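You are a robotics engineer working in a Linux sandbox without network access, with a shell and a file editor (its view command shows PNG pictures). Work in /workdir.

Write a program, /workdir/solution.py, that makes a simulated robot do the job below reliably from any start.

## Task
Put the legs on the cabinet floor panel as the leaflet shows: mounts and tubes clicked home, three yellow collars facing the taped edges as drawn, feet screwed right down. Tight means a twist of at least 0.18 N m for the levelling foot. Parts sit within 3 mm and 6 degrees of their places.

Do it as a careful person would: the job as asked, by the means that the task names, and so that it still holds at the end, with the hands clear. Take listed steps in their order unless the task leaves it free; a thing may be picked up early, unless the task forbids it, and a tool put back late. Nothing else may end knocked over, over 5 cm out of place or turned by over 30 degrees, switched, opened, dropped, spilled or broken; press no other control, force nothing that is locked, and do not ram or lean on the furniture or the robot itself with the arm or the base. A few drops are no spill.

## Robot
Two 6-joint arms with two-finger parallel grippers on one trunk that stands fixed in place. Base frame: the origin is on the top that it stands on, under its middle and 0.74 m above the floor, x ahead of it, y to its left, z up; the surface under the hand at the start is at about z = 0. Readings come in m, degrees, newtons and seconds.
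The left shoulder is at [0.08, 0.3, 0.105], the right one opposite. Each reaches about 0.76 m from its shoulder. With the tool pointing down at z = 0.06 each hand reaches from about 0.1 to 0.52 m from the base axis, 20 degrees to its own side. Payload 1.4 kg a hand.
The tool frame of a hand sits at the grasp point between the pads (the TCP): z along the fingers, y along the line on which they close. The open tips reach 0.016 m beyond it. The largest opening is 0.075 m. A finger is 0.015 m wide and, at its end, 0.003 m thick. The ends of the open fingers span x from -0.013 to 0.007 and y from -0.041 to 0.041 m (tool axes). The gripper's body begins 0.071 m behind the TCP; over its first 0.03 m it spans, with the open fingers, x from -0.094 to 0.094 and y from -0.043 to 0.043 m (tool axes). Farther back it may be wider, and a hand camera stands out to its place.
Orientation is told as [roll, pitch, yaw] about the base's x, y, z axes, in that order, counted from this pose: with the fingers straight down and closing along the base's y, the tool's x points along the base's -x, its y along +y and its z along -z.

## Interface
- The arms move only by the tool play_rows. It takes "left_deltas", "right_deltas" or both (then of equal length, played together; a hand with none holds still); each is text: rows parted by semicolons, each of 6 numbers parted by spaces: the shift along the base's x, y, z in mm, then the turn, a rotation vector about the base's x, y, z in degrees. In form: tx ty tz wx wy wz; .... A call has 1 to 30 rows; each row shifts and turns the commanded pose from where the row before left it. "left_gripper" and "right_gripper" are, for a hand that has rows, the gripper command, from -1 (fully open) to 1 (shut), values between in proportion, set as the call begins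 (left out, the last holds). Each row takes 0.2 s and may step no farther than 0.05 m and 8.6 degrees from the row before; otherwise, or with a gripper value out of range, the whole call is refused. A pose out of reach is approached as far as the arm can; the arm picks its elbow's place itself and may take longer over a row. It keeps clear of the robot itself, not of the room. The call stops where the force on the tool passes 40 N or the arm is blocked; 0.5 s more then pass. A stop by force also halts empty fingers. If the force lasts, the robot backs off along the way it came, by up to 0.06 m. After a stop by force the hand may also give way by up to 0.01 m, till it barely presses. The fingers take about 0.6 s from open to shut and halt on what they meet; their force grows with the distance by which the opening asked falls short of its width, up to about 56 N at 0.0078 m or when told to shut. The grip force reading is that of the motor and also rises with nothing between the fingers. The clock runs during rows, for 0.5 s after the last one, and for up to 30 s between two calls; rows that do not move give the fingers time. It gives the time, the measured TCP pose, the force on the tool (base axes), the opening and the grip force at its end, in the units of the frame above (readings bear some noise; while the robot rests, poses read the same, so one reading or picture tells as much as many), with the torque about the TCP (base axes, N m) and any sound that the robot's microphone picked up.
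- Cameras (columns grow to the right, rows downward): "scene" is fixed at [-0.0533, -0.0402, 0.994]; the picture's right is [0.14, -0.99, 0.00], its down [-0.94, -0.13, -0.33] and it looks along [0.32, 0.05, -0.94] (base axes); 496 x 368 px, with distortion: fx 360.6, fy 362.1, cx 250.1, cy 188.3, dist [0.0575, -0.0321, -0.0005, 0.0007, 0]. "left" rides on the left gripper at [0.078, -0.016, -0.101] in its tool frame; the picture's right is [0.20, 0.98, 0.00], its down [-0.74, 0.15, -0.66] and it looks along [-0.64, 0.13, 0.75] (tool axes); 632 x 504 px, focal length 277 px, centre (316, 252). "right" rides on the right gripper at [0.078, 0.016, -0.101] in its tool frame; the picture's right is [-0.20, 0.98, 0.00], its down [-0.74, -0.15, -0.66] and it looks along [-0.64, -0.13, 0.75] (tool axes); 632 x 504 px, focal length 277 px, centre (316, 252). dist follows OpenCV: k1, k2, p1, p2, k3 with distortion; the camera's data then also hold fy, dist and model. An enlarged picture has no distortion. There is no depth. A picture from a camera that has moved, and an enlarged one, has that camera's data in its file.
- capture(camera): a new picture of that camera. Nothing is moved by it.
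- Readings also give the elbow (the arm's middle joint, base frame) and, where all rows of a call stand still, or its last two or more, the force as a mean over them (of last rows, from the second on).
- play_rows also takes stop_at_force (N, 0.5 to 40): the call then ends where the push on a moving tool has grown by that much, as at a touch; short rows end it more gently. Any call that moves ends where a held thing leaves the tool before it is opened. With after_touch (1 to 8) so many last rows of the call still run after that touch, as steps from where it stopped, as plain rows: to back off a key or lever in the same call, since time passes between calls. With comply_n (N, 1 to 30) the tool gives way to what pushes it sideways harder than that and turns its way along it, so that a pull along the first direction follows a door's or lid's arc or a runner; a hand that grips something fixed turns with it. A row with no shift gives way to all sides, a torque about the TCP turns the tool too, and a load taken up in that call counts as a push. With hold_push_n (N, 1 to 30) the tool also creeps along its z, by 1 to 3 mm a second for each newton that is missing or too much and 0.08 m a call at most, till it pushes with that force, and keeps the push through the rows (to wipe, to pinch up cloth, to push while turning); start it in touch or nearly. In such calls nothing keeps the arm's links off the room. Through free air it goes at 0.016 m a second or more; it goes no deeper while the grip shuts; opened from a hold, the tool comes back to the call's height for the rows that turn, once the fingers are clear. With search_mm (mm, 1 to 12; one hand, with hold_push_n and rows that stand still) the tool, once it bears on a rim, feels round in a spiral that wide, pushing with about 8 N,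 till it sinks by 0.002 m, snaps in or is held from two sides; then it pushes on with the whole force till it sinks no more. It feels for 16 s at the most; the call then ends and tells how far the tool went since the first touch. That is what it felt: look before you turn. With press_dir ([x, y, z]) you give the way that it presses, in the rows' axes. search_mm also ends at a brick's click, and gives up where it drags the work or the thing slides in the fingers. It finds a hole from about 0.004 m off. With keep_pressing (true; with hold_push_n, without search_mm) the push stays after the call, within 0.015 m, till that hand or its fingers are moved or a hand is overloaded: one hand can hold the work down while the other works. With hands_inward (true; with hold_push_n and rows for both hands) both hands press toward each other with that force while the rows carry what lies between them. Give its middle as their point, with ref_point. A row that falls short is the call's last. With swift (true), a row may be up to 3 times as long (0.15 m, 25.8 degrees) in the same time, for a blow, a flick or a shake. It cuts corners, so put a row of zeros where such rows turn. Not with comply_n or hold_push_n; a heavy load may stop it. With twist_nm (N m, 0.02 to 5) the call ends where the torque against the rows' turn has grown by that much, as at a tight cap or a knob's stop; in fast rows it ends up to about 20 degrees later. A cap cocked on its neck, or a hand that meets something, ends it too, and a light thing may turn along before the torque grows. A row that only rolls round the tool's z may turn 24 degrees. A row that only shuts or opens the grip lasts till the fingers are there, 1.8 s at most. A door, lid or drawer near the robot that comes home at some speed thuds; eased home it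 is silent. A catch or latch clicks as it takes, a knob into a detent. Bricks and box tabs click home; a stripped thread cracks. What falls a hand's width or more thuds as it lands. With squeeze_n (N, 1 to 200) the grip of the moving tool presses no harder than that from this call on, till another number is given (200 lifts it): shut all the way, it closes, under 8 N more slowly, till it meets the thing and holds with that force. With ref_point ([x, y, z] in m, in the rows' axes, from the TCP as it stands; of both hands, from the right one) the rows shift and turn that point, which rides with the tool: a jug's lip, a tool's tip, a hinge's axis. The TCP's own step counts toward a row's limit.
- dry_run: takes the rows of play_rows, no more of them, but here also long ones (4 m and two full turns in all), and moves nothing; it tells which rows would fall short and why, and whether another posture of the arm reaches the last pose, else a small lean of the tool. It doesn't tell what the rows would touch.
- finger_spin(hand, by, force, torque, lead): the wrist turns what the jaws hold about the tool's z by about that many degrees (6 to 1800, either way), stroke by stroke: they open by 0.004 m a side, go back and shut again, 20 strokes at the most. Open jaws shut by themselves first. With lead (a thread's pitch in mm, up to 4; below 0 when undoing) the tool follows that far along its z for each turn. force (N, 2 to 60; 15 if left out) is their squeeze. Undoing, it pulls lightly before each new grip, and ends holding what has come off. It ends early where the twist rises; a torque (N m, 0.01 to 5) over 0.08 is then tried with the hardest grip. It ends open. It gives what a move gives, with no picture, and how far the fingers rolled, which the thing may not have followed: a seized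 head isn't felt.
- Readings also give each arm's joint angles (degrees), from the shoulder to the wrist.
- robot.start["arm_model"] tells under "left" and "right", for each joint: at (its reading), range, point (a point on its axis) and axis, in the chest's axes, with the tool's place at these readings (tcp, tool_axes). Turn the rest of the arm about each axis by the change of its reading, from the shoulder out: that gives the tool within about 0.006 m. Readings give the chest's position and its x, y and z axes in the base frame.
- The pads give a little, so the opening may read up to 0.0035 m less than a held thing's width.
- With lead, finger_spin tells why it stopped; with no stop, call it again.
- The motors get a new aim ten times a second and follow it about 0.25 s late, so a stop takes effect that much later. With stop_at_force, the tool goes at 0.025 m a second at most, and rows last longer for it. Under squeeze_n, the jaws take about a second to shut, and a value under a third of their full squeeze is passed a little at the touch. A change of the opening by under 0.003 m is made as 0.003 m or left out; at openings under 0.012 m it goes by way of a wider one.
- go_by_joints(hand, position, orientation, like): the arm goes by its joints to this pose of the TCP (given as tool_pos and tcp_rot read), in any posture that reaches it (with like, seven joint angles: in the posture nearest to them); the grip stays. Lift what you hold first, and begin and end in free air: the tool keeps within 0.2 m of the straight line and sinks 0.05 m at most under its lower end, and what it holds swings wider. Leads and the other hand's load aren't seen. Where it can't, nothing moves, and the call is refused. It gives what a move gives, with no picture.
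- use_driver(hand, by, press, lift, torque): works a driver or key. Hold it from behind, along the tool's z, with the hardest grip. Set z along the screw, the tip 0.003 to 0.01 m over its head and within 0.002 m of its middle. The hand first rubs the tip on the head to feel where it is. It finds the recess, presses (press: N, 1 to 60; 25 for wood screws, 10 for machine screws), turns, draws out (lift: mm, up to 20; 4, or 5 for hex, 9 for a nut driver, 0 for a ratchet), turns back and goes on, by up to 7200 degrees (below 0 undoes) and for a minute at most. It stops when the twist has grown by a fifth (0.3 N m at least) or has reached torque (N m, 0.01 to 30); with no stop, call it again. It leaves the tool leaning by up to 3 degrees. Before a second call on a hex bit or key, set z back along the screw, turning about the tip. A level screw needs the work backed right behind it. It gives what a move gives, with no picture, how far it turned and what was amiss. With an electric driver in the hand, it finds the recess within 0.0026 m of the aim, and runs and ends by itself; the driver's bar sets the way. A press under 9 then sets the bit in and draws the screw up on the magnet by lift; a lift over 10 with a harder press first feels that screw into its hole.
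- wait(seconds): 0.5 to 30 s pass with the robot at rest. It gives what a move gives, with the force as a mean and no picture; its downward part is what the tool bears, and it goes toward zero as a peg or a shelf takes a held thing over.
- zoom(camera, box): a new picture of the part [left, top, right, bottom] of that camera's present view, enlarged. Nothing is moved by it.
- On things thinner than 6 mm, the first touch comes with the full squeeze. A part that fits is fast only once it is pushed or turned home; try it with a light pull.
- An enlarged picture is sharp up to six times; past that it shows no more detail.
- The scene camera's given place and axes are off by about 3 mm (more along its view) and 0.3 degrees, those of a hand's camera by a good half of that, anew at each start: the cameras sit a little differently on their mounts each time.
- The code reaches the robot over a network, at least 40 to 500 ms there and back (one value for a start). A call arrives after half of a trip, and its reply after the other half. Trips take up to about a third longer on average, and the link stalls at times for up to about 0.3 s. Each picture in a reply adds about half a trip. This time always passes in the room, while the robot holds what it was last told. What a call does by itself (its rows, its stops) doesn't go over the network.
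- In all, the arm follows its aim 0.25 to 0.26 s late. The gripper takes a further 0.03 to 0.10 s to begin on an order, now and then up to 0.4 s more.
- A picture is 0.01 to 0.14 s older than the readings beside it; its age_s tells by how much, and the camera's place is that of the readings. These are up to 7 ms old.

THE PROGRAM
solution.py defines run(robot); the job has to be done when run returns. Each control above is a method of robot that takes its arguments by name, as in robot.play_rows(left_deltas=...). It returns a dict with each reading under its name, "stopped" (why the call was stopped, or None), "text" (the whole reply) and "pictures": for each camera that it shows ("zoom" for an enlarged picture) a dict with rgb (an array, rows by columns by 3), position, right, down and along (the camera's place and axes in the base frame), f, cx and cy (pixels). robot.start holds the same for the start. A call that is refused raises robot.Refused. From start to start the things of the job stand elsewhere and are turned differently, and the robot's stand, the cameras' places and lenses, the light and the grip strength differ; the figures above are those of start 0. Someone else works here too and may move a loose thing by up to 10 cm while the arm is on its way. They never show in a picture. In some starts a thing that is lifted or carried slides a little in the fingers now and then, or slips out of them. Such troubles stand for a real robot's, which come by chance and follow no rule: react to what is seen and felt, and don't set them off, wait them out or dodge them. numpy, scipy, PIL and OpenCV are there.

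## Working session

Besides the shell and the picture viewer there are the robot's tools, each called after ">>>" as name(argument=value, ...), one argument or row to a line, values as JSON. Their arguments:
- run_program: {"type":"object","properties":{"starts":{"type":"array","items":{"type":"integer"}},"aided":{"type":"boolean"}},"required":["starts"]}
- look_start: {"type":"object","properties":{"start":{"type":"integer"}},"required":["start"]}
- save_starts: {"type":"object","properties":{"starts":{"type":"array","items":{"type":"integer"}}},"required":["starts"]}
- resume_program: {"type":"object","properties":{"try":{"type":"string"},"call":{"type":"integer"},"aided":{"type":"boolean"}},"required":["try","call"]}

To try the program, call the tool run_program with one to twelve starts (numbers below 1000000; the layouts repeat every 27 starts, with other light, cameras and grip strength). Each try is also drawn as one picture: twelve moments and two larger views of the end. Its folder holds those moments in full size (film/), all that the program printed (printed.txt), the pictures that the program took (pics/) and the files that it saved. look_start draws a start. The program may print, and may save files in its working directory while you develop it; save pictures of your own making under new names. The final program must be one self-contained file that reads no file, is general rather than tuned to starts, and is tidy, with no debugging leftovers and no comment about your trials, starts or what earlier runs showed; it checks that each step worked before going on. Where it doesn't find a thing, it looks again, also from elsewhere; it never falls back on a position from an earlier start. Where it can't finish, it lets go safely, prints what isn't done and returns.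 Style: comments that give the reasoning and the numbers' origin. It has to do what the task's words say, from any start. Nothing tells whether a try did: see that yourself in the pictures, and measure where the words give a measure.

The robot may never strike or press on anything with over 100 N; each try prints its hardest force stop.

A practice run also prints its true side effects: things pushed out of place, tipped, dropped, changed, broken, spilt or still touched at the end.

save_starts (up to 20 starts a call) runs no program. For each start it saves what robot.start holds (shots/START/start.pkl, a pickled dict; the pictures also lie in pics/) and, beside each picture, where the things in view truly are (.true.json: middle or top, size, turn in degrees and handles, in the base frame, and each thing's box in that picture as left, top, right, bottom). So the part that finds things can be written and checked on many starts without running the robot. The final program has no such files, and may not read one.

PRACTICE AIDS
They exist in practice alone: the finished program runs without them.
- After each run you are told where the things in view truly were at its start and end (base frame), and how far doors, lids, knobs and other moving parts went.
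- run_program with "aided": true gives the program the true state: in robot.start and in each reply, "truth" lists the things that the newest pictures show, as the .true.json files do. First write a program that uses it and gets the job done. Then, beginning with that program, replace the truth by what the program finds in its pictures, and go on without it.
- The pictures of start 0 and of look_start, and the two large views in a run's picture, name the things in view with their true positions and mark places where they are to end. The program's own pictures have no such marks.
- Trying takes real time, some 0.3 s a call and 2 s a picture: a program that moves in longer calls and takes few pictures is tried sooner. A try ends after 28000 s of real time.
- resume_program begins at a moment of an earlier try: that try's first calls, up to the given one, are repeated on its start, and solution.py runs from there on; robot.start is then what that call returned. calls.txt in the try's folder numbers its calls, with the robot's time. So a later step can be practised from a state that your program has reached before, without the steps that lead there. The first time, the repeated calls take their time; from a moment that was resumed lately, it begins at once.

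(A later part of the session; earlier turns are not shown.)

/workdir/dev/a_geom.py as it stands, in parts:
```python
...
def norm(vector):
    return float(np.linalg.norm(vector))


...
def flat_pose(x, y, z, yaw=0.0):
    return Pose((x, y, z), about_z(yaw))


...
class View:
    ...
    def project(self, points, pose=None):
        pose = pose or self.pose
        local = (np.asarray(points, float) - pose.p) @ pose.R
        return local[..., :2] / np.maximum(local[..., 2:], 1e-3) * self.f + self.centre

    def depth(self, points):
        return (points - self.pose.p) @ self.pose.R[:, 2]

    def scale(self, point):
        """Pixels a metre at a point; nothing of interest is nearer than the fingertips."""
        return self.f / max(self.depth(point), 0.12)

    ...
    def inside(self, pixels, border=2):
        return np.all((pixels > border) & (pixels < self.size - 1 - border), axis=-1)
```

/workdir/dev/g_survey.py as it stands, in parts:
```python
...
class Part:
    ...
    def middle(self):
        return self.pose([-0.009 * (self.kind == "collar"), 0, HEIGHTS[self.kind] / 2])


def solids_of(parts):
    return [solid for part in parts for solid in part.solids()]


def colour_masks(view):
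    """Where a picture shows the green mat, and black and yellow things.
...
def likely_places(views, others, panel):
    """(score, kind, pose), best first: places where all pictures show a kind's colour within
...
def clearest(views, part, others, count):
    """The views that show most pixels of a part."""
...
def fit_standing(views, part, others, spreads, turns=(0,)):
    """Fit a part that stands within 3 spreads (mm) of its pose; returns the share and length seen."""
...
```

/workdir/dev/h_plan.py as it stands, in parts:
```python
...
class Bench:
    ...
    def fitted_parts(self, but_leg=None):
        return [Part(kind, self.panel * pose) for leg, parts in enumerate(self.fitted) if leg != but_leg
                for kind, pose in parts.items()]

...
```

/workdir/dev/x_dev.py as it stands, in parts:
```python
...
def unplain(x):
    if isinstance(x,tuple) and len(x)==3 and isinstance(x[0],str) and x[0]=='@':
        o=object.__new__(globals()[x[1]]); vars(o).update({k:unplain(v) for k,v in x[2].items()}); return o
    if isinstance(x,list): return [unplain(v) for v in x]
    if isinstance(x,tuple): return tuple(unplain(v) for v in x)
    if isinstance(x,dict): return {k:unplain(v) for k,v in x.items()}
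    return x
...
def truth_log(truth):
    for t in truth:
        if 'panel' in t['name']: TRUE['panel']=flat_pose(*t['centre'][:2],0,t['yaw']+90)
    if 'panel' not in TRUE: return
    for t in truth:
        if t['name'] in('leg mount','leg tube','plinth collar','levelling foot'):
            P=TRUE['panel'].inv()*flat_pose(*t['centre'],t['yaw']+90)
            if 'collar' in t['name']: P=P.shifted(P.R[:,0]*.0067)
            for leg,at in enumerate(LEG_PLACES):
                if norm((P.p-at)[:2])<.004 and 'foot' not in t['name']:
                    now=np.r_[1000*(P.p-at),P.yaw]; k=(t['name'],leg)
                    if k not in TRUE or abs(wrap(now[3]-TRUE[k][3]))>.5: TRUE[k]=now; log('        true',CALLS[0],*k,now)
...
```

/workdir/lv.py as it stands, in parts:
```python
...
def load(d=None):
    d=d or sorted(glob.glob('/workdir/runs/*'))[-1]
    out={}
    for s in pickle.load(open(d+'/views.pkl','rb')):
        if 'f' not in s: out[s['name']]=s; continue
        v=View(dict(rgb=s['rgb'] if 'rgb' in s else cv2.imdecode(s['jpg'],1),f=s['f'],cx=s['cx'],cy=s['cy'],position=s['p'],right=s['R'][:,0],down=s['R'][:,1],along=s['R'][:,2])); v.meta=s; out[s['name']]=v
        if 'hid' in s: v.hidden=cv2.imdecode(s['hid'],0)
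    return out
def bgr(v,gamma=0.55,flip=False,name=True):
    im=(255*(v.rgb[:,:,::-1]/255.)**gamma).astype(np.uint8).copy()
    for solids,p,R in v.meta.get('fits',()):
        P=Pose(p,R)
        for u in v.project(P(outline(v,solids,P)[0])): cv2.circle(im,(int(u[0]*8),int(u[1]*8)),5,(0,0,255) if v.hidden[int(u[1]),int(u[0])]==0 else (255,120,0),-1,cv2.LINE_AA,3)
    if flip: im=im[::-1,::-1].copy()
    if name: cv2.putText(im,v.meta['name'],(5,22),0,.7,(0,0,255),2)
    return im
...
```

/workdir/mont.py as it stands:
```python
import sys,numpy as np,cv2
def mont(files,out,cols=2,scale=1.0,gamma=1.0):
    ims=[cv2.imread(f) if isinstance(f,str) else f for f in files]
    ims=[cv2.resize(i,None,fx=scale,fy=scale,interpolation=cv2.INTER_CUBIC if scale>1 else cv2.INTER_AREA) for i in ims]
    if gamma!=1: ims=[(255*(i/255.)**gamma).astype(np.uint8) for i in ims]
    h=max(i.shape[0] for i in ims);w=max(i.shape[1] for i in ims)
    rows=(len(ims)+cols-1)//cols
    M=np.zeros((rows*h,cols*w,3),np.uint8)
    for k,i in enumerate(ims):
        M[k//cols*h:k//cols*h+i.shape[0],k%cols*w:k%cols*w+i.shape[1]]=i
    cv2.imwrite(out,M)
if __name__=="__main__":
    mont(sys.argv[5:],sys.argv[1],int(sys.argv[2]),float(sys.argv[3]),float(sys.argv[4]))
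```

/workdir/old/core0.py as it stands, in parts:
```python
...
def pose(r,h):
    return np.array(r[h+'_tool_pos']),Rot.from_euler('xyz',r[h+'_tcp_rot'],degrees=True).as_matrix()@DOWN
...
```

```bash
cd /workdir && for i in 7 10; do echo "== $i"; grep "MOVE\|TROUBLE\|pop\|stopped\|^end\|survey\|kept\|loose" runs/036_start$i/log.txt | sed 's/  */ /g' | cut -c1-150 | uniq | tail -n +$((i==7?30:1)) | head -24; done; for i in 1 2 3 5 6 7 8 11 12 13 14; do echo "-- $i"; grep "true.*collar\|   collar" runs/036_start$i/log.txt | sed 's/  */ /g; s/plinth collar//; s/true/T/' | tr '\n' ';' | cut -c1-900; echo; done
```

```text
== 7
 loose 0.88 0.17 [ 0.02 0.5 -0.49] -1.6
MOVE foot 0 left 0.7 [ 308.25 -155.69 -0.58] lean 20 t 929.4 plans 0
 loose 0.69 0.17 [-1.06 0.93 0.15] -0.3
MOVE foot 2 left 1.0 [104.01 8.84 -0.36] lean 8 t 1161.6 plans 0
 loose 0.89 0.17 [ 0.14 -0.11 -0.79] 0.2
TROUBLE there is no foot within reach
survey 0 1 0.512 []
TROUBLE there is no foot within reach
survey 0 1 0.512 []
TROUBLE there is no foot within reach
survey 0 1 0.512 []
TROUBLE there is no foot within reach
survey 0 1 0.512 []
TROUBLE there is no foot within reach
survey 0 1 0.512 []
TROUBLE there is no foot within reach
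survey 0 1 0.512 []
TROUBLE there is no foot within reach
survey 0 1 0.512 []
TROUBLE there is no foot within reach
survey 0 1 0.512 []
TROUBLE there is no foot within reach
survey 0 1 0.512 []
TROUBLE there is no foot within reach
== 10
survey 15 15 0.412 [('c', 416, 252, 2), ('c', 484, 276, 1), ('c', 417, 324, 0), ('m', 271, 335, 0), ('t', 379, -155, 0), ('t', 490, -139, 0), ('m', 14
MOVE mount 3 left 0.1 [283.03 253.49 0.68] lean 0 t 84.7 plans 0
 loose 1.0 0.22 [ 0.77 -0.12 -0.22] -0.1
MOVE mount 1 left 0.1 [271.19 335.47 -0.25] lean 0 t 147.5 plans 0
 loose 0.97 0.23 [0.67 0.45 0.55] -0.1
MOVE mount 2 left 0.2 [163.5 256.98 -0.02] lean 0 t 186.5 plans 0
 loose 0.98 0.24 [ 0.28 -0.03 0.79] -0.0
TROUBLE there is no mount within reach
survey 12 12 0.412 [('c', 418, 252, 1), ('c', 418, 323, 0), ('c', 486, 278, 1), ('t', 375, -248, -1), ('t', 380, -154, -1), ('t', 492, -139, -1), ('m'
TROUBLE there is no mount within reach
survey 12 12 0.412 [('c', 416, 253, 2), ('c', 418, 323, 0), ('c', 487, 275, 0), ('t', 374, -249, -1), ('t', 380, -154, -1), ('t', 493, -139, -1), ('m'
TROUBLE there is no mount within reach
survey 12 12 0.412 [('c', 418, 252, 2), ('c', 418, 323, 1), ('c', 486, 275, 1), ('t', 374, -248, 0), ('t', 492, -139, -1), ('t', 380, -154, -1), ('m',
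TROUBLE there is no mount within reach
survey 12 12 0.412 [('c', 418, 252, 1), ('c', 483, 278, -1), ('c', 418, 323, 0), ('t', 374, -248, 0), ('t', 380, -154, -1), ('t', 492, -138, -1), ('m'
TROUBLE there is no mount within reach
survey 12 12 0.412 [('c', 418, 252, 1), ('c', 486, 276, 0), ('c', 419, 324, 1), ('t', 375, -249, -1), ('t', 380, -155, -1), ('t', 492, -139, -1), ('m'
TROUBLE there is no mount within reach
survey 12 12 0.412 [('c', 417, 253, 2), ('c', 419, 323, 0), ('c', 486, 275, 1), ('t', 374, -249, -1), ('t', 493, -138, -2), ('t', 380, -154, -1), ('m'
TROUBLE there is no mount within reach
survey 12 12 0.412 [('c', 417, 253, 2), ('c', 419, 323, 0), ('c', 486, 278, 0), ('t', 374, -249, -1), ('t', 380, -154, -1), ('t', 492, -139, -1), ('m'
TROUBLE there is no mount within reach
survey 12 12 0.412 [('c', 416, 252, 3), ('c', 485, 277, 1), ('c', 418, 323, 0), ('t', 374, -248, 0), ('t', 380, -154, 0), ('t', 491, -139, 0), ('m', 1
TROUBLE there is no mount within reach
-- 1
 T 358  2 [ 0.8 0.91 173. 1. ]; T 363  2 [ 0.8 0.79 144. 0. ]; T 364  2 [ -1.31 -1.22 142. -1. ]; T 394  3 [ 2.33 -1.16 181. -1. ]; T 451  0 [ 0.17 1.96 182. 89. ]; T 457  0 [ -0.11 0.96 146. 91. ]; T 459  0 [ -0.1 -1.04 127. 90. ]; T 464  0 [ -0.27 -2.04 102. 91. ]; T 468  0 [-0.1 -1.04 96. 90. ]; collar 0 1.8 -2.8; collar 2 0.3 2.3; collar 3 -2.8 -3.9; collar 2 -1.8 2.5; collar 3 -0.2 -3.7; T 1032  0 [ 0.07 -0.04 96. 89. ]; T 1043  0 [-0.05 -0.04 96. 90. ]; collar 0 3.2 -2.6;

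-- 2
 T 408  3 [ 1.58 2.24 174. -2. ]; T 413  3 [ 2.49 1.28 140. -1. ]; T 415  3 [ 2.4 0.4 140. 0. ]; T 418  3 [ 2.4 0.28 133. -1. ]; T 422  3 [ 2.49 1.39 113. 0. ]; T 424  3 [ 2.57 2.27 102. -1. ]; T 441  2 [ 2.39 0.7 157. 0. ]; T 442  2 [ 1.39 0.67 152. -1. ]; T 446  2 [ -1.77 -0.95 143. 0. ]; T 477  0 [ -0.06 3.66 181. 91. ]; T 482  0 [ -0.8 2.75 144. 88. ]; T 483  0 [ -0.59 3.74 142. 87. ]; T 492  0 [ 1.28 3.57 142. 88. ]; T 507  0 [ -1.09 0.76 140. 89. ]; T 521  0 [ 0.61 -1.4 96. 90. ]; collar 0 2.1 -1.6; collar 2 0.4 1.8; collar 3 0.1 -2.7; T 574  3 [-0.12 -0.16 96. 0. ]; T 574  2 [ 1.07 0.42 96. 1. ]; T 581  2 [ 1.08 0.31 96. 0. ]; T 588  2 [ 1.07 0.42 96. 1. ]; T 589  3 [ 1.49 1.36 96. -1. ]; T 589  2 [-0.51 1.96 96. 0. ]; T 589  0 [-0.27 -1.32 96. 89. ]; T 590  3 [-0.12 -0.16 96. 0. ]; T 590  2 [ 1.07 0.42 96. 1. ]; T 590  0 [ 1.35 0.23 96. 90. ]; T 684  2 [ 1.08 0.31 96. 0. ]; T 734

-- 3
 T 378  2 [ 1.44 0.2 178. -0. ]; T 419  3 [ 1.83 -0.59 157. 1. ]; T 423  3 [ -0.17 -0.63 139. -0. ]; T 425  3 [ 1.9 1.41 141. 1. ]; T 427  3 [ 0.87 0.33 141. -0. ]; T 476  0 [ 1.71 -0.49 182. 89. ]; T 478  0 [ 2.52 -2.52 148. 90. ]; collar 0 0.9 -0.6; collar 2 -0.7 -0.6; collar 3 1.1 -3.8; collar 3 -1.1 -4.7; collar 2 -0.1 -1.1; collar 2 -0.6 -1.2; T 939  2 [ 2.44 0.05 96. -1. ]; T 953  2 [ 2.44 0.16 96. -0. ]; collar 2 -0.4 -1.3; T 1080  2 [ 2.44 0.05 96. -1. ]; T 1081  2 [ 2.44 0.16 96. -0. ]; collar 2 -0.5 -1.2; T 1210  2 [ 1.44 0.32 96. 1. ]; collar 2 0.9 -0.7; T 1242  2 [ 1.4 -0.8 96. -0. ]; T 1254  2 [ 1.4 -0.68 96. 1. ]; T 1256  2 [ 1.4 -0.8 96. -0. ]; T 1270  2 [ 1.4 -0.68 96. 1. ]; collar 2 0.6 -2.3; T 1446  2 [ 0.8 0.79 96. 0. ]; T 1446  0 [ 0.02 -1.04 96. 89. ]; T 1446  3 [ 2.44 0.84 96. -1. ]; T 1448  2 [ 2.4 -0.72 96. 1. ]; T 1448  0 [ 1.63 0.51 96. 90. ]; T 1448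  3 [ 0.83 -

-- 5
 T 358  2 [ 0.9 2.79 175. 0. ]; T 359  2 [ -0.04 3.72 156. -1. ]; T 363  2 [ -0.25 -0.16 144. 0. ]; T 365  2 [ 0.74 -0.33 140. -1. ]; T 366  2 [ 0.75 -0.21 141. 0. ]; T 377  2 [ 0.8 0.67 97. -1. ]; T 394  3 [ -0.66 -1. 179. -1. ]; T 395  3 [ 1.38 -0.22 156. -2. ]; T 399  3 [ 1.44 1.01 140. 0. ]; T 429  0 [ 0.11 2.96 211. 90. ]; T 431  0 [ 1.12 0.91 165. 89. ]; T 435  0 [ 2. 0.86 142. 90. ]; collar 0 0.8 -2.9; collar 2 -1.5 1.1; collar 3 -0.4 -0.6; collar 2 -1.6 -2.8; T 784  3 [ 0.44 0.94 96. -1. ]; collar 3 -1.1 -0.4; T 1105  0 [-0.93 0.01 96. 89. ]; T 1106  0 [-1.05 0.01 96. 90. ]; T 1108  0 [-0.93 0.01 96. 89. ]; T 1111  0 [-1.05 0.01 96. 90. ]; T 1112  0 [-0.93 0.01 96. 89. ]; T 1116  0 [ 0.29 1.95 96. 88. ]; collar 0 0.8 -2.0;

-- 6
 T 363  2 [ 1.8 1.3 174. -0. ]; T 369  2 [ -0.13 0.28 140. 1. ]; T 395  3 [ 1.93 1.76 157. -0. ]; T 430  0 [ 1.63 1.73 179. 93. ]; T 437  0 [ 0.01 -0.39 139. 91. ]; collar 0 -0.3 -0.8; collar 2 0.2 -0.2; collar 3 -1.3 -1.8; T 576  3 [ 1.01 0.57 96. -1. ]; T 598  3 [ 1.01 0.69 96. -0. ]; T 605  3 [ 1.01 0.57 96. -1. ]; T 609  3 [ 1.01 0.69 96. -0. ]; collar 3 0.1 -4.2; T 786  2 [ 0.8 1.23 96. -0. ]; collar 2 0.2 -0.7; T 933  2 [ 0.87 0.35 96. 1. ]; collar 2 0.5 -0.2; T 1064  2 [ 0.86 0.58 97. 3. ]; T 1065  2 [ 0.87 0.47 96. 2. ]; collar 2 3.1 -2.7; T 1085  2 [ 0.87 0.11 96. -1. ]; collar 2 -1.2 -0.8; T 1202  2 [-0.19 1.16 97. -0. ]; T 1203  2 [ 0.86 0.58 96. 3. ]; collar 2 3.2 -2.6; T 1222  2 [ 0.94 -0.53 96. 2. ]; T 1225  2 [ 0.87 0.23 96. -0. ]; collar 2 -0.1 -0.8; T 1295  2 [ 0.87 0.35 96. 1. ]; collar 2 1.0 0.3; T 1381  2 [ 0.8 1.23 96. -0. ]; T 1420  2 [ 0.87 0.35 96. 1. ]; T 1440  2

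-- 7
 T 334  3 [ 2.79 -1.74 180. -0. ]; T 369  0 [ 2.71 -0.52 179. 89. ]; T 374  0 [ 1.58 2.51 141. 91. ]; T 376  0 [ 0.63 0.55 144. 90. ]; T 377  0 [ 0.51 0.55 144. 91. ]; T 403  2 [ 2.36 -2.07 179. -2. ]; T 405  2 [ -1.56 0.19 153. -1. ]; T 408  2 [ 0.41 -0.77 143. -0. ]; collar 0 0.4 -1.6; collar 2 0.2 1.0; collar 3 -0.3 -0.2; collar 0 0.4 -1.4; collar 2 1.1 -2.5;

-- 8
 T 365  3 [ 1.34 2.76 180. 1. ]; T 366  3 [ 1.29 -0.36 159. 0. ]; T 370  3 [ 2.32 1.51 139. -1. ]; T 397  2 [ 2.06 -1.4 176. 0. ]; T 438  0 [ 2.28 -0.89 179. 90. ]; T 447  0 [ -0.81 1.16 144. 91. ]; T 458  0 [-0.06 0.13 96. 93. ]; collar 0 4.3 1.5; T 480  0 [ 1.29 0.13 96. 90. ]; collar 0 1.9 -0.7; collar 2 0.1 -0.8; collar 3 -1.8 0.7; collar 3 -0.9 -0.1; collar 2 -0.8 -1.5; collar 0 2.0 -1.0;

-- 11
 T 436  2 [ -0.3 3. 174. 0. ]; T 452  2 [ 1.7 -0.12 96. -1. ]; T 471  3 [ 0.7 1.12 183. 1. ]; T 477  3 [ 0.7 0. 141. 0. ]; T 506  0 [ 1. 0.7 180. 90. ]; T 507  0 [ 0.88 1.7 153. 91. ]; collar 0 -0.1 -3.5; collar 2 0.1 -1.2; collar 3 -0.6 -1.0; collar 2 1.7 -0.8; collar 3 -0.4 -1.3; T 2930  2 [ 1.1 1.39 96. -2. ]; T 2930  3 [ 1.32 1.53 96. -1. ]; T 2930  0 [ 0.28 -0.86 96. 90. ]; T 2956  2 [ 2.7 -0.12 96. -1. ]; T 2956  3 [ 0.7 0. 96. 0. ]; T 2956  0 [ 1.88 0.7 96. 91. ];

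-- 12
 T 348  2 [ 2.83 0.86 179. 1. ]; T 349  2 [ -0.1 -1.37 179. 0. ]; T 378  3 [ 0.47 -1.12 177. 1. ]; T 379  3 [ -0.6 0.96 159. 2. ]; T 380  3 [ -0.56 -0.15 150. 1. ]; T 383  3 [ 1.44 -0.2 141. 0. ]; T 397  3 [-1.56 -0.42 96. -1. ]; T 440  0 [ 1.81 -2.24 180. 88. ]; T 441  0 [ 2.66 -1.2 163. 89. ]; T 446  0 [ 0.58 -2.27 143. 90. ]; T 449  0 [ 0.36 0.73 142. 91. ]; T 460  0 [ 0.47 0.73 96. 90. ]; collar 0 0.9 -1.6; collar 2 0.4 -0.9; collar 3 -1.0 -1.5; T 535  2 [ 1.83 0.59 96. -1. ]; collar 2 -2.4 -1.9; T 773  3 [-1.62 0.11 96. -5. ]; T 873  3 [-1.63 -0. 96. -6. ]; T 879  3 [-1.62 0.11 96. -5. ]; collar 3 -6.0 -1.8; T 1019  3 [-1.63 -0. 96. -6. ]; T 1022  3 [-1.56 -0.54 96. -2. ]; collar 3 -2.8 -2.9; T 1075  3 [-1.6 0.35 96. -3. ]; T 1076  3 [-1.6 0.46 96. -2. ]; T 1077  3 [-1.6 0.35 96. -3. ]; T 1078  3 [-1.6 0.46 96. -2. ]; T 1084  3 [-1.6 0.35 96. -3. ]; collar 3 -3.4 -0.3; T 1228  0 [ 0

-- 13
 T 354  3 [ -1.3 2.23 182. 2. ]; T 356  3 [ -2.3 0.12 158. 1. ]; T 360  3 [ -0.3 -1. 142. 0. ]; T 389  2 [ 3.7 -0.12 177. -1. ]; T 391  2 [ 2.7 -1.23 149. -2. ]; T 394  2 [ 0.7 -1. 142. 0. ]; T 395  2 [ 0.7 -1.88 142. 1. ]; T 399  2 [ -0.3 -1. 137. 0. ]; T 474  0 [ 2.88 1.7 180. 91. ]; T 475  0 [ 0.77 -2.3 176. 92. ]; T 477  0 [ 1.88 -1.3 148. 91. ]; T 480  0 [ 1. -0.3 140. 90. ]; collar 0 -0.9 -0.2; collar 2 0.2 -0.1; collar 3 0.8 -2.1; T 547  3 [ 0.7 -0.12 96. -1. ]; T 552  2 [-0.3 -0.88 96. 1. ]; collar 3 1.2 -2.1; collar 2 0.3 0.1; T 959  0 [ 1.12 0.7 96. 89. ]; T 960  0 [ 1. 0.7 96. 90. ]; T 969  0 [ 1.12 0.7 96. 89. ]; T 970  0 [ 1. 0.7 96. 90. ]; T 974  0 [ 1.12 0.7 96. 89. ]; T 975  0 [ 1. 0.7 96. 90. ]; T 976  0 [ 1.12 0.7 96. 89. ]; T 1029  0 [ 1. 0.7 96. 90. ]; T 1038  0 [ 1.12 0.7 96. 89. ]; T 1039  0 [ 1. 0.7 96. 90. ]; T 1045  0 [ 1.12 0.7 96. 89. ]; T 1046  0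 [ 1. 0.7 96. 

-- 14
 T 361  2 [ 1.79 1.59 148. -1. ]; T 403  3 [ 1.44 -0.2 179. 0. ]; T 405  3 [ 2.47 -1.05 148. 1. ]; T 408  3 [ 1.44 -0.2 140. 0. ]; T 467  0 [ -0.27 -3.31 149. 89. ]; T 473  0 [ 0.58 -2.27 143. 90. ]; collar 0 -1.3 -1.5; collar 2 -0.3 0.1; collar 3 -0.5 -0.7; T 535  3 [ 1.44 -0.32 96. -1. ]; T 592  3 [ 1.44 -0.2 96. 0. ]; T 611  3 [ 1.44 -0.32 96. -1. ]; T 612  3 [ 1.44 -0.2 96. 0. ]; T 616  3 [ 1.44 -0.32 96. -1. ]; T 617  3 [ 1.44 -0.2 96. 0. ]; collar 3 0.2 -1.5; collar 2 0.0 -0.7; T 1246  0 [-0.13 -0.78 96. 89. ]; collar 0 -2.7 -1.0;
```

```bash
cd /workdir && grep -v "panel" runs/036_start12/log.txt | grep -B14 -A8 "true 773" | sed 's/  */ /g' | cut -c1-120; echo; grep -B12 -A3 "TROUBLE a foot" runs/036_start7/log.txt | sed 's/  */ /g' | cut -c1-160; grep -n "survey\|TROUBLE" runs/036_start7/log.txt | head -6 | cut -c1-200; python3 - <<'EOF'
from lv import *
V=load('runs/036_start7'); names=[n for n in V if 'survey' in n]; print(len(names), sorted({re.match(r'\d+',n)[0] for n in names},key=int))
EOF
```

```text
 turn 1.0 1073 True [-2.6 -1.2 11. ] [-0.05 -0.27 0.32] [-1.35 -0.17 -2.66] 8
 turn 1.2 1074 True [-1. -2. 11.9] [ 0.13 -0.31 0.35] [-1.12 -0.08 -2.54] 8
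 turn 1.6 1076 True [-1.5 -1.5 11.7] [ 0.24 -0.2 0.38] [-1.42 -0.02 -2.71] 8
 turn 1.2 1077 True [-2.4 -2. 11.8] [ 0.14 -0.2 0.34] [-1.4 -0.02 -2.69] 8
 turn 1.3 1078 True [-2.5 -1.6 10.8] [ 0.25 -0.61 0.4 ] [-1.19 -0.05 -2.78] 8
 turn 0.2 1078 True [-2.5 -1.9 11.4] [ 0.25 -0.53 0.53] [-1.27 -0.16 -2.84] 8
 true 750 leg tube 1 [ 0.84 0.16 74. 24. ]
 fitted foot 1 0.95 0.09 [ 0.04 -0.51 1.29] 65.1
@ 751 cpu 98 real 1694
MOVE foot 3 left 0.5 [294.52 -43.53 -0.15] lean 15 t 1146.0 plans 0
 loose 0.84 0.18 [-1.35 0.42 0.08] 1.0
 grip 0.0521 [0.4 0.7 0.5] [-0.39 0.52 1.87]
 held 0.81 0.07 [-0.94 -0.15 -1.28] [-0.29 -0.62 -0.9 ] y -0.18
 aim (0, 0) [-0.01 -0.24 28.93]
 true 773 plinth collar 3 [-1.62 0.11 96. -5. ]
 sunk 12 [-0.25 0.16 16.51] [ 1.2 0.4 -0.2]
 home 16.1 [ 1.2 0.4 -0.2] 8
@ 775 cpu 102 real 1721
 stance left 20 340 50 3.8
 fitted foot 3 0.98 0.1 [-0.49 -0.22 9.35] 69.3
 fitted foot 3 0.96 0.11 [-0.52 -0.42 9.4 ] 64.9
 aimed 0 [-0.89 -0.49 1.17]
 hold [-0.78 -0.11 1.12] 0.0528 [-1. -0.1 0.2]

 collar 0 0.4 -1.6
@ 430 cpu 63 real 864
 panel 0.81 1.43 [-0.25 -0.24 -0.16] -0.1
 fitted collar 2 0.78 0.17 [-0.14 0.47 1.03] 0.2
 collar 2 0.2 1.0
@ 432 cpu 63 real 868
 panel 0.88 2.44 [0.57 0.16 0.2 ] -0.11
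 fitted collar 3 0.77 0.17 [ 0.14 -0.35 -0.23] -0.3
 collar 3 -0.3 -0.2
@ 434 cpu 63 real 872
MOVE foot 3 left 0.4 [105.91 -88.65 -0.61] lean 15 t 590.0 plans 0
 loose 0.23 0.17 [10.48 -9.9 0.33] -0.9
TROUBLE a foot isn't where it was
@ 440 cpu 70 real 892
 panel again [292.86 151.82 18. ] 2.0 0.85
survey 3 4 0.512 [('f', 253, -49, 0), ('f', 308, -155, 0), ('f', 104, 9, 0)]
5:survey 15 15 0.512 [('c', 381, 332, 2), ('c', 465, 426, 2), ('c', 494, 361, -1), ('t', 397, -117, 1), ('t', 475, 53, 0), ('m', 175, 437, 0), ('m', 294, 335, 0), ('t', 475, -32, 0), ('f', 252, -49, 0
175:TROUBLE a foot isn't where it was
178:survey 3 4 0.512 [('f', 253, -49, 0), ('f', 308, -155, 0), ('f', 104, 9, 0)]
179:survey 3 4 0.512 [('f', 253, -49, 0), ('f', 308, -156, -1), ('f', 104, 9, 0)]
462:TROUBLE there is no foot within reach
465:survey 0 1 0.512 []
414 ['68', '506', '995', '1060', '1125', '1190', '1255', '1320', '1385', '1450', '1515', '1580', '1645']
```

```bash
cd /workdir && cat > t25.py <<'EOF'
from lv import *
d,tag,kind,x,y=sys.argv[1],sys.argv[2],sys.argv[3],float(sys.argv[4]),float(sys.argv[5])
V=load('runs/'+d); views=[v for n,v in V.items() if n.startswith(tag+'survey')]
S=[p for p in pickle.load(open(f'runs/{d}/points.pkl','rb')) if p[0]>=int(tag)][0][1]
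exec(open('dev/x_dev.py').read().split('def checkpoint')[0].split('def plain')[1].join(['def plain','']))
b=unplain(S[2]['bench']); others=solids_of(b.fitted_parts())
P=Part(kind,flat_pose(x,y,0)); ims=[]
for v in views:
    u=v.project(P.middle())
    if v.depth(P.middle())>.05 and v.inside(u):
        im=bgr(v,name=False); m=colour_masks(v); im2=im.copy(); im2[m['black']]=(0,0,0); im2[m['mat']]=(0,160,0); im2[v.hidden>0]=(255,0,0)
        r=int(.07*v.scale(P.middle())); c=lambda im:cv2.resize(cv2.getRectSubPix(im,(2*r,2*r),tuple(u)),(200,200))
        ims.append(np.vstack([c(im),c(im2)]))
mont(ims,'v/a.png',7,1)
for s,k,p in likely_places(views,others,b.panel):
    if norm(p.p[:2]-[x,y])<.04:
        part=Part(k,p); print(round(s,2),k,p.p,fit_standing(clearest(views,part,others,3),part,others,(3,6),(0,45) if k=='mount' else (0,)),part.pose.p)
print([ (round(s,2),k,p.p[:2]) for s,k,p in likely_places(views,others,b.panel)][:12])
EOF
python3 t25.py 036_start7 995 foot .171 -.149
```

```text
0.79 mount [ 0.16 -0.14  0.  ] (0.3170892298221588, 0.754) [ 0.16 -0.14  0.  ]
0.66 foot [ 0.16 -0.14  0.  ] (0.41689395904541016, 0.594) [ 0.17 -0.15 -0.  ]
0.44 tube [ 0.16 -0.14  0.  ] (0.26351022720336914, 0.76) [ 0.17 -0.15  0.  ]
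[(np.float32(0.79), 'mount', array([ 0.16, -0.14])), (np.float32(0.66), 'foot', array([ 0.16, -0.14])), (np.float32(0.53), 'collar', array([0.15, 0.17])), (np.float32(0.53), 'collar', array([0.26, 0.5 ])), (np.float32(0.48), 'collar', array([0.15, 0.14])), (np.float32(0.48), 'collar', array([0.2 , 0.18])), (np.float32(0.47), 'collar', array([0.2 , 0.12])), (np.float32(0.44), 'mount', array([0.28, 0.52])), (np.float32(0.44), 'tube', array([ 0.16, -0.14])), (np.float32(0.36), 'collar', array([0.32, 0.05])), (np.float32(0.35), 'collar', array([0.33, 0.01])), (np.float32(0.34), 'foot', array([ 0.58, -0.02]))]
```

View /workdir/v/a.png

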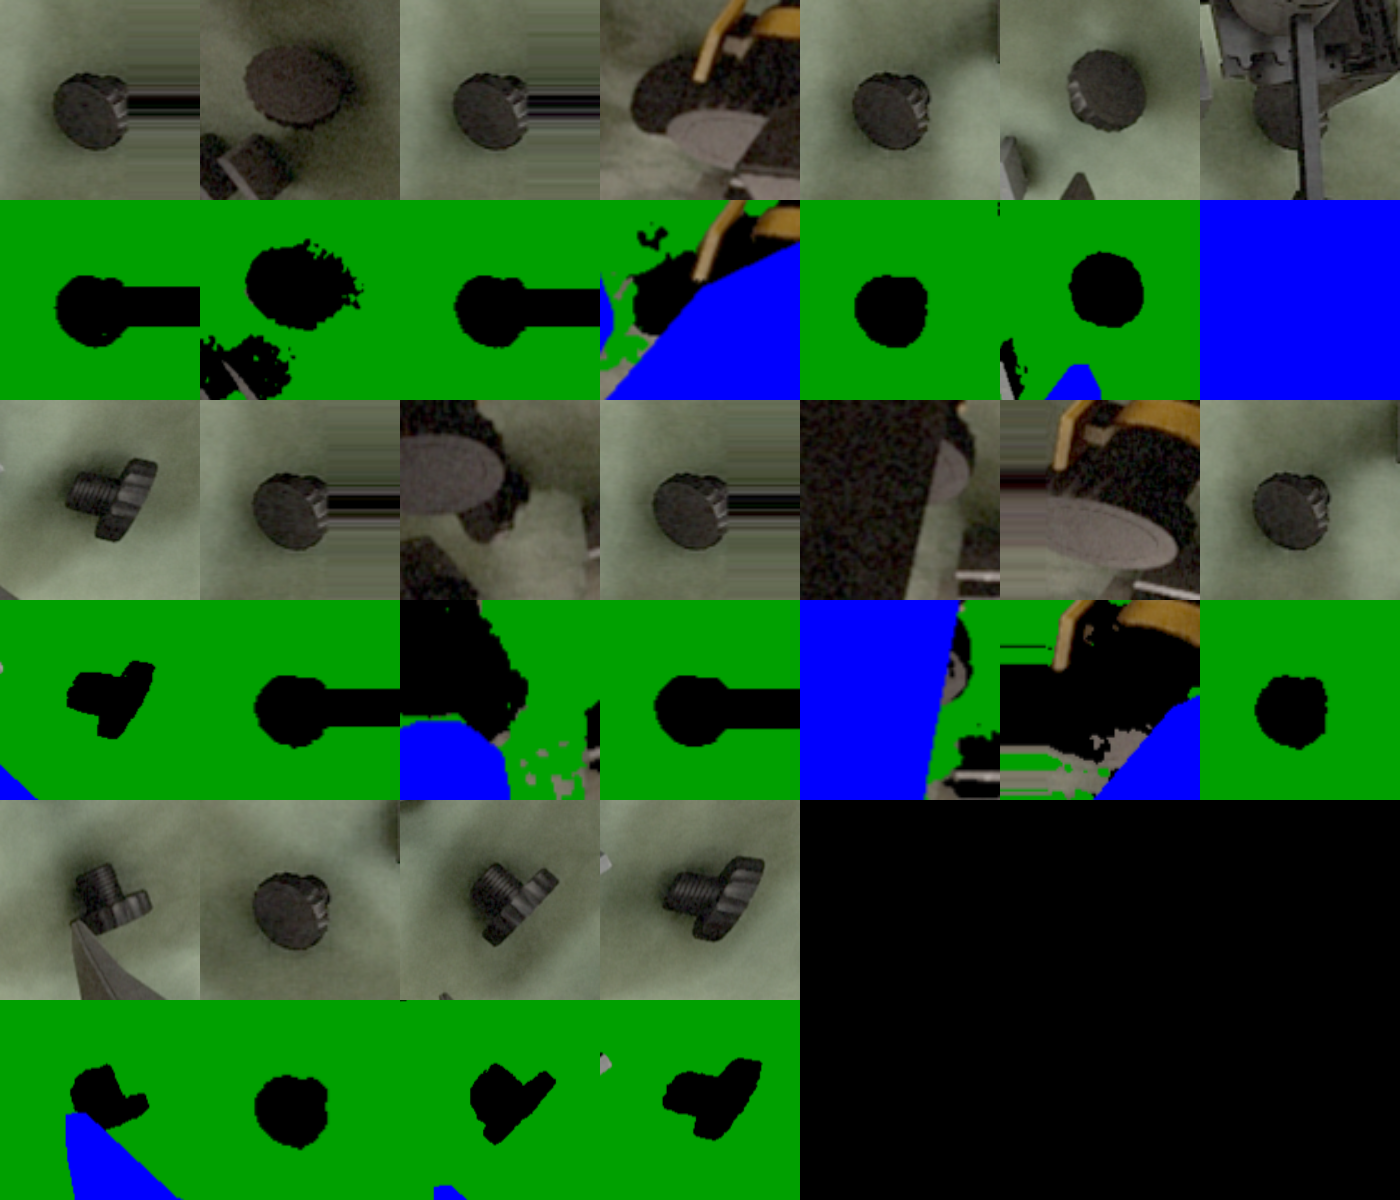

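```bash
cd /workdir && python3 - <<'EOF'
from lv import *
V=load('runs/036_start7'); names=[n for n in V if 370<int(re.match(r'\d+',n)[0])<450 and 'survey' not in n]; print(names)
mont([bgr(V[n],flip=True) for n in names[-6:]],'v/a.png',3,.75)
EOF
grep -n "" runs/036_start7/calls.txt | sed -n 428,445p | cut -c1-220; ls runs/036_start7/pics | tail -3; ls runs/036_start7/pics | wc -l; ls runs/036_start7/pics | grep scene | head -40 | tr '\n' ' '
```

```text
['372held', '373panel', '397loose', '406held', '407panel', '426panel', '426fitted', '428panel', '428fitted', '430panel', '430fitted', '432panel', '432fitted', '434panel', '434fitted', '440loose']
428:428 579.7 s capture
429:429 582.5 s play_rows
430:430 582.5 s capture
431:431 587.1 s play_rows
432:432 587.2 s capture
433:433 590.0 s play_rows
434:434 590.0 s capture
435:435 597.4 s dry_run
436:436 597.4 s dry_run
437:437 598.8 s play_rows
438:438 602.6 s play_rows
439:439 604.7 s play_rows
440:440 604.8 s capture
441:441 606.0 s play_rows
442:442 606.8 s play_rows
443:443 608.6 s play_rows
444:444 613.2 s play_rows
445:445 614.3 s play_rows
997_zoom.png
999_left.json
999_left.png
1070
000_scene.json 000_scene.png 
```

View /workdir/v/a.png

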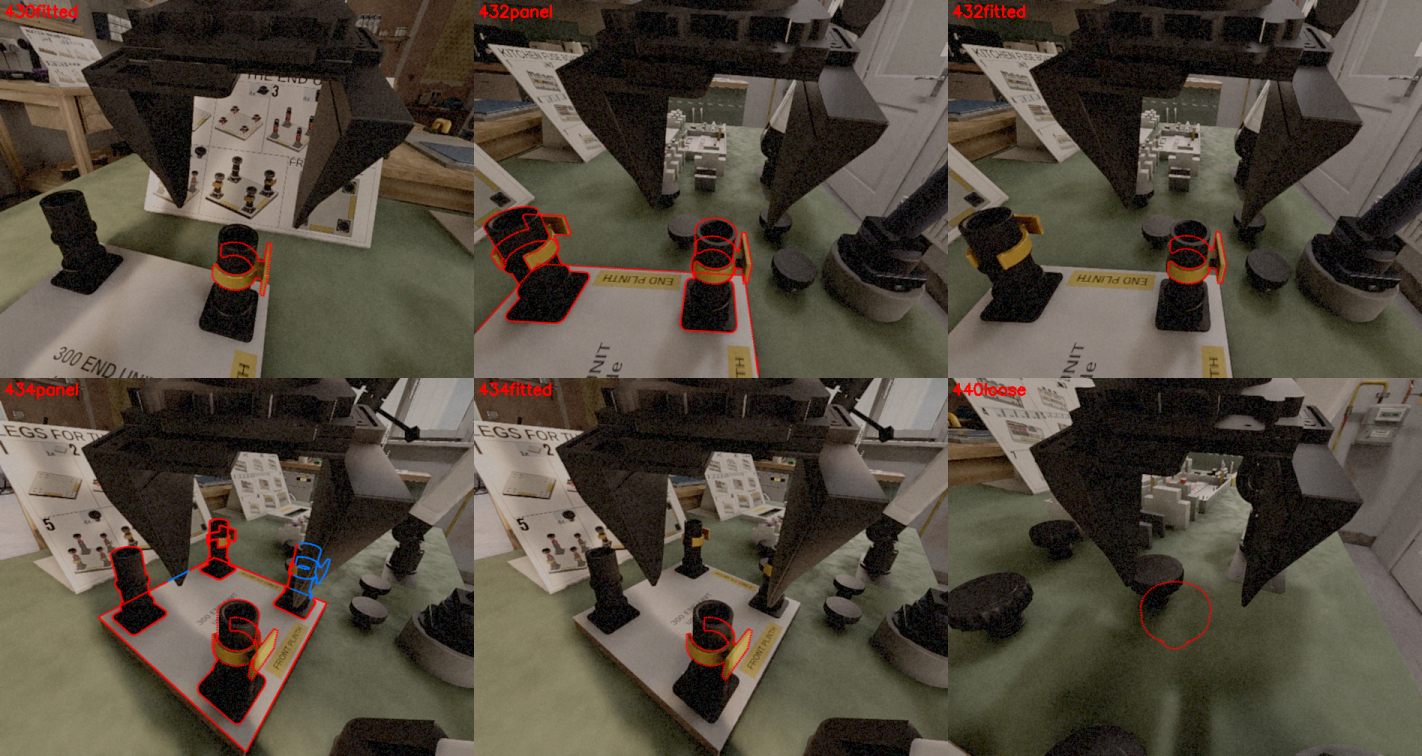

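```bash
cd /workdir && ls && ls dev && wc -l dev/[a-j]_*.py dev/x_dev.py && cat bx.sh rs.sh lg.sh
```

```text
bx.sh
dev
ed.py
lg.sh
log.txt
lv.py
mont.py
old
pics
plot.py
pops.sh
rs.sh
runs
shots
solution.py
start0
t.py
t10.py
t11.py
t12.py
t13.py
t14.py
t15.py
t16.py
t17.py
t18.py
t19.py
t2.py
t20.py
t21.py
t22.py
t23.py
t24.py
t25.py
t3.py
t4.py
t5.py
t6.py
t7.py
t8.py
t9.py
v
a_geom.py
b_kin.py
c_holes.py
d_fit.py
e0.py
e1.py
e10.py
e11.py
e2.py
e3.py
e4.py
e5.py
e6.py
e7.py
e8.py
e9.py
e_parts.py
f_arm.py
g_survey.py
h_plan.py
i_job.py
r.py
x_dev.py
   132 dev/a_geom.py
   133 dev/b_kin.py
    77 dev/c_holes.py
   185 dev/d_fit.py
    37 dev/e_parts.py
   271 dev/f_arm.py
   212 dev/g_survey.py
   268 dev/h_plan.py
   659 dev/i_job.py
    66 dev/x_dev.py
  2040 total
cat dev/[a-j]_*.py dev/x_dev.py "$@" > solution.py
echo "RESUME=('$1',$2)" > dev/r.py; shift; shift; sh bx.sh dev/r.py "$@"
d=$(ls -d runs/* | tail -1); [ -n "$1" ] && d=$(ls -d runs/$1* | tail -1)
grep -v settle $d/log.txt | sed 's/az.lean.roll//; s/  */ /g' | cut -c1-${2:-170}
```

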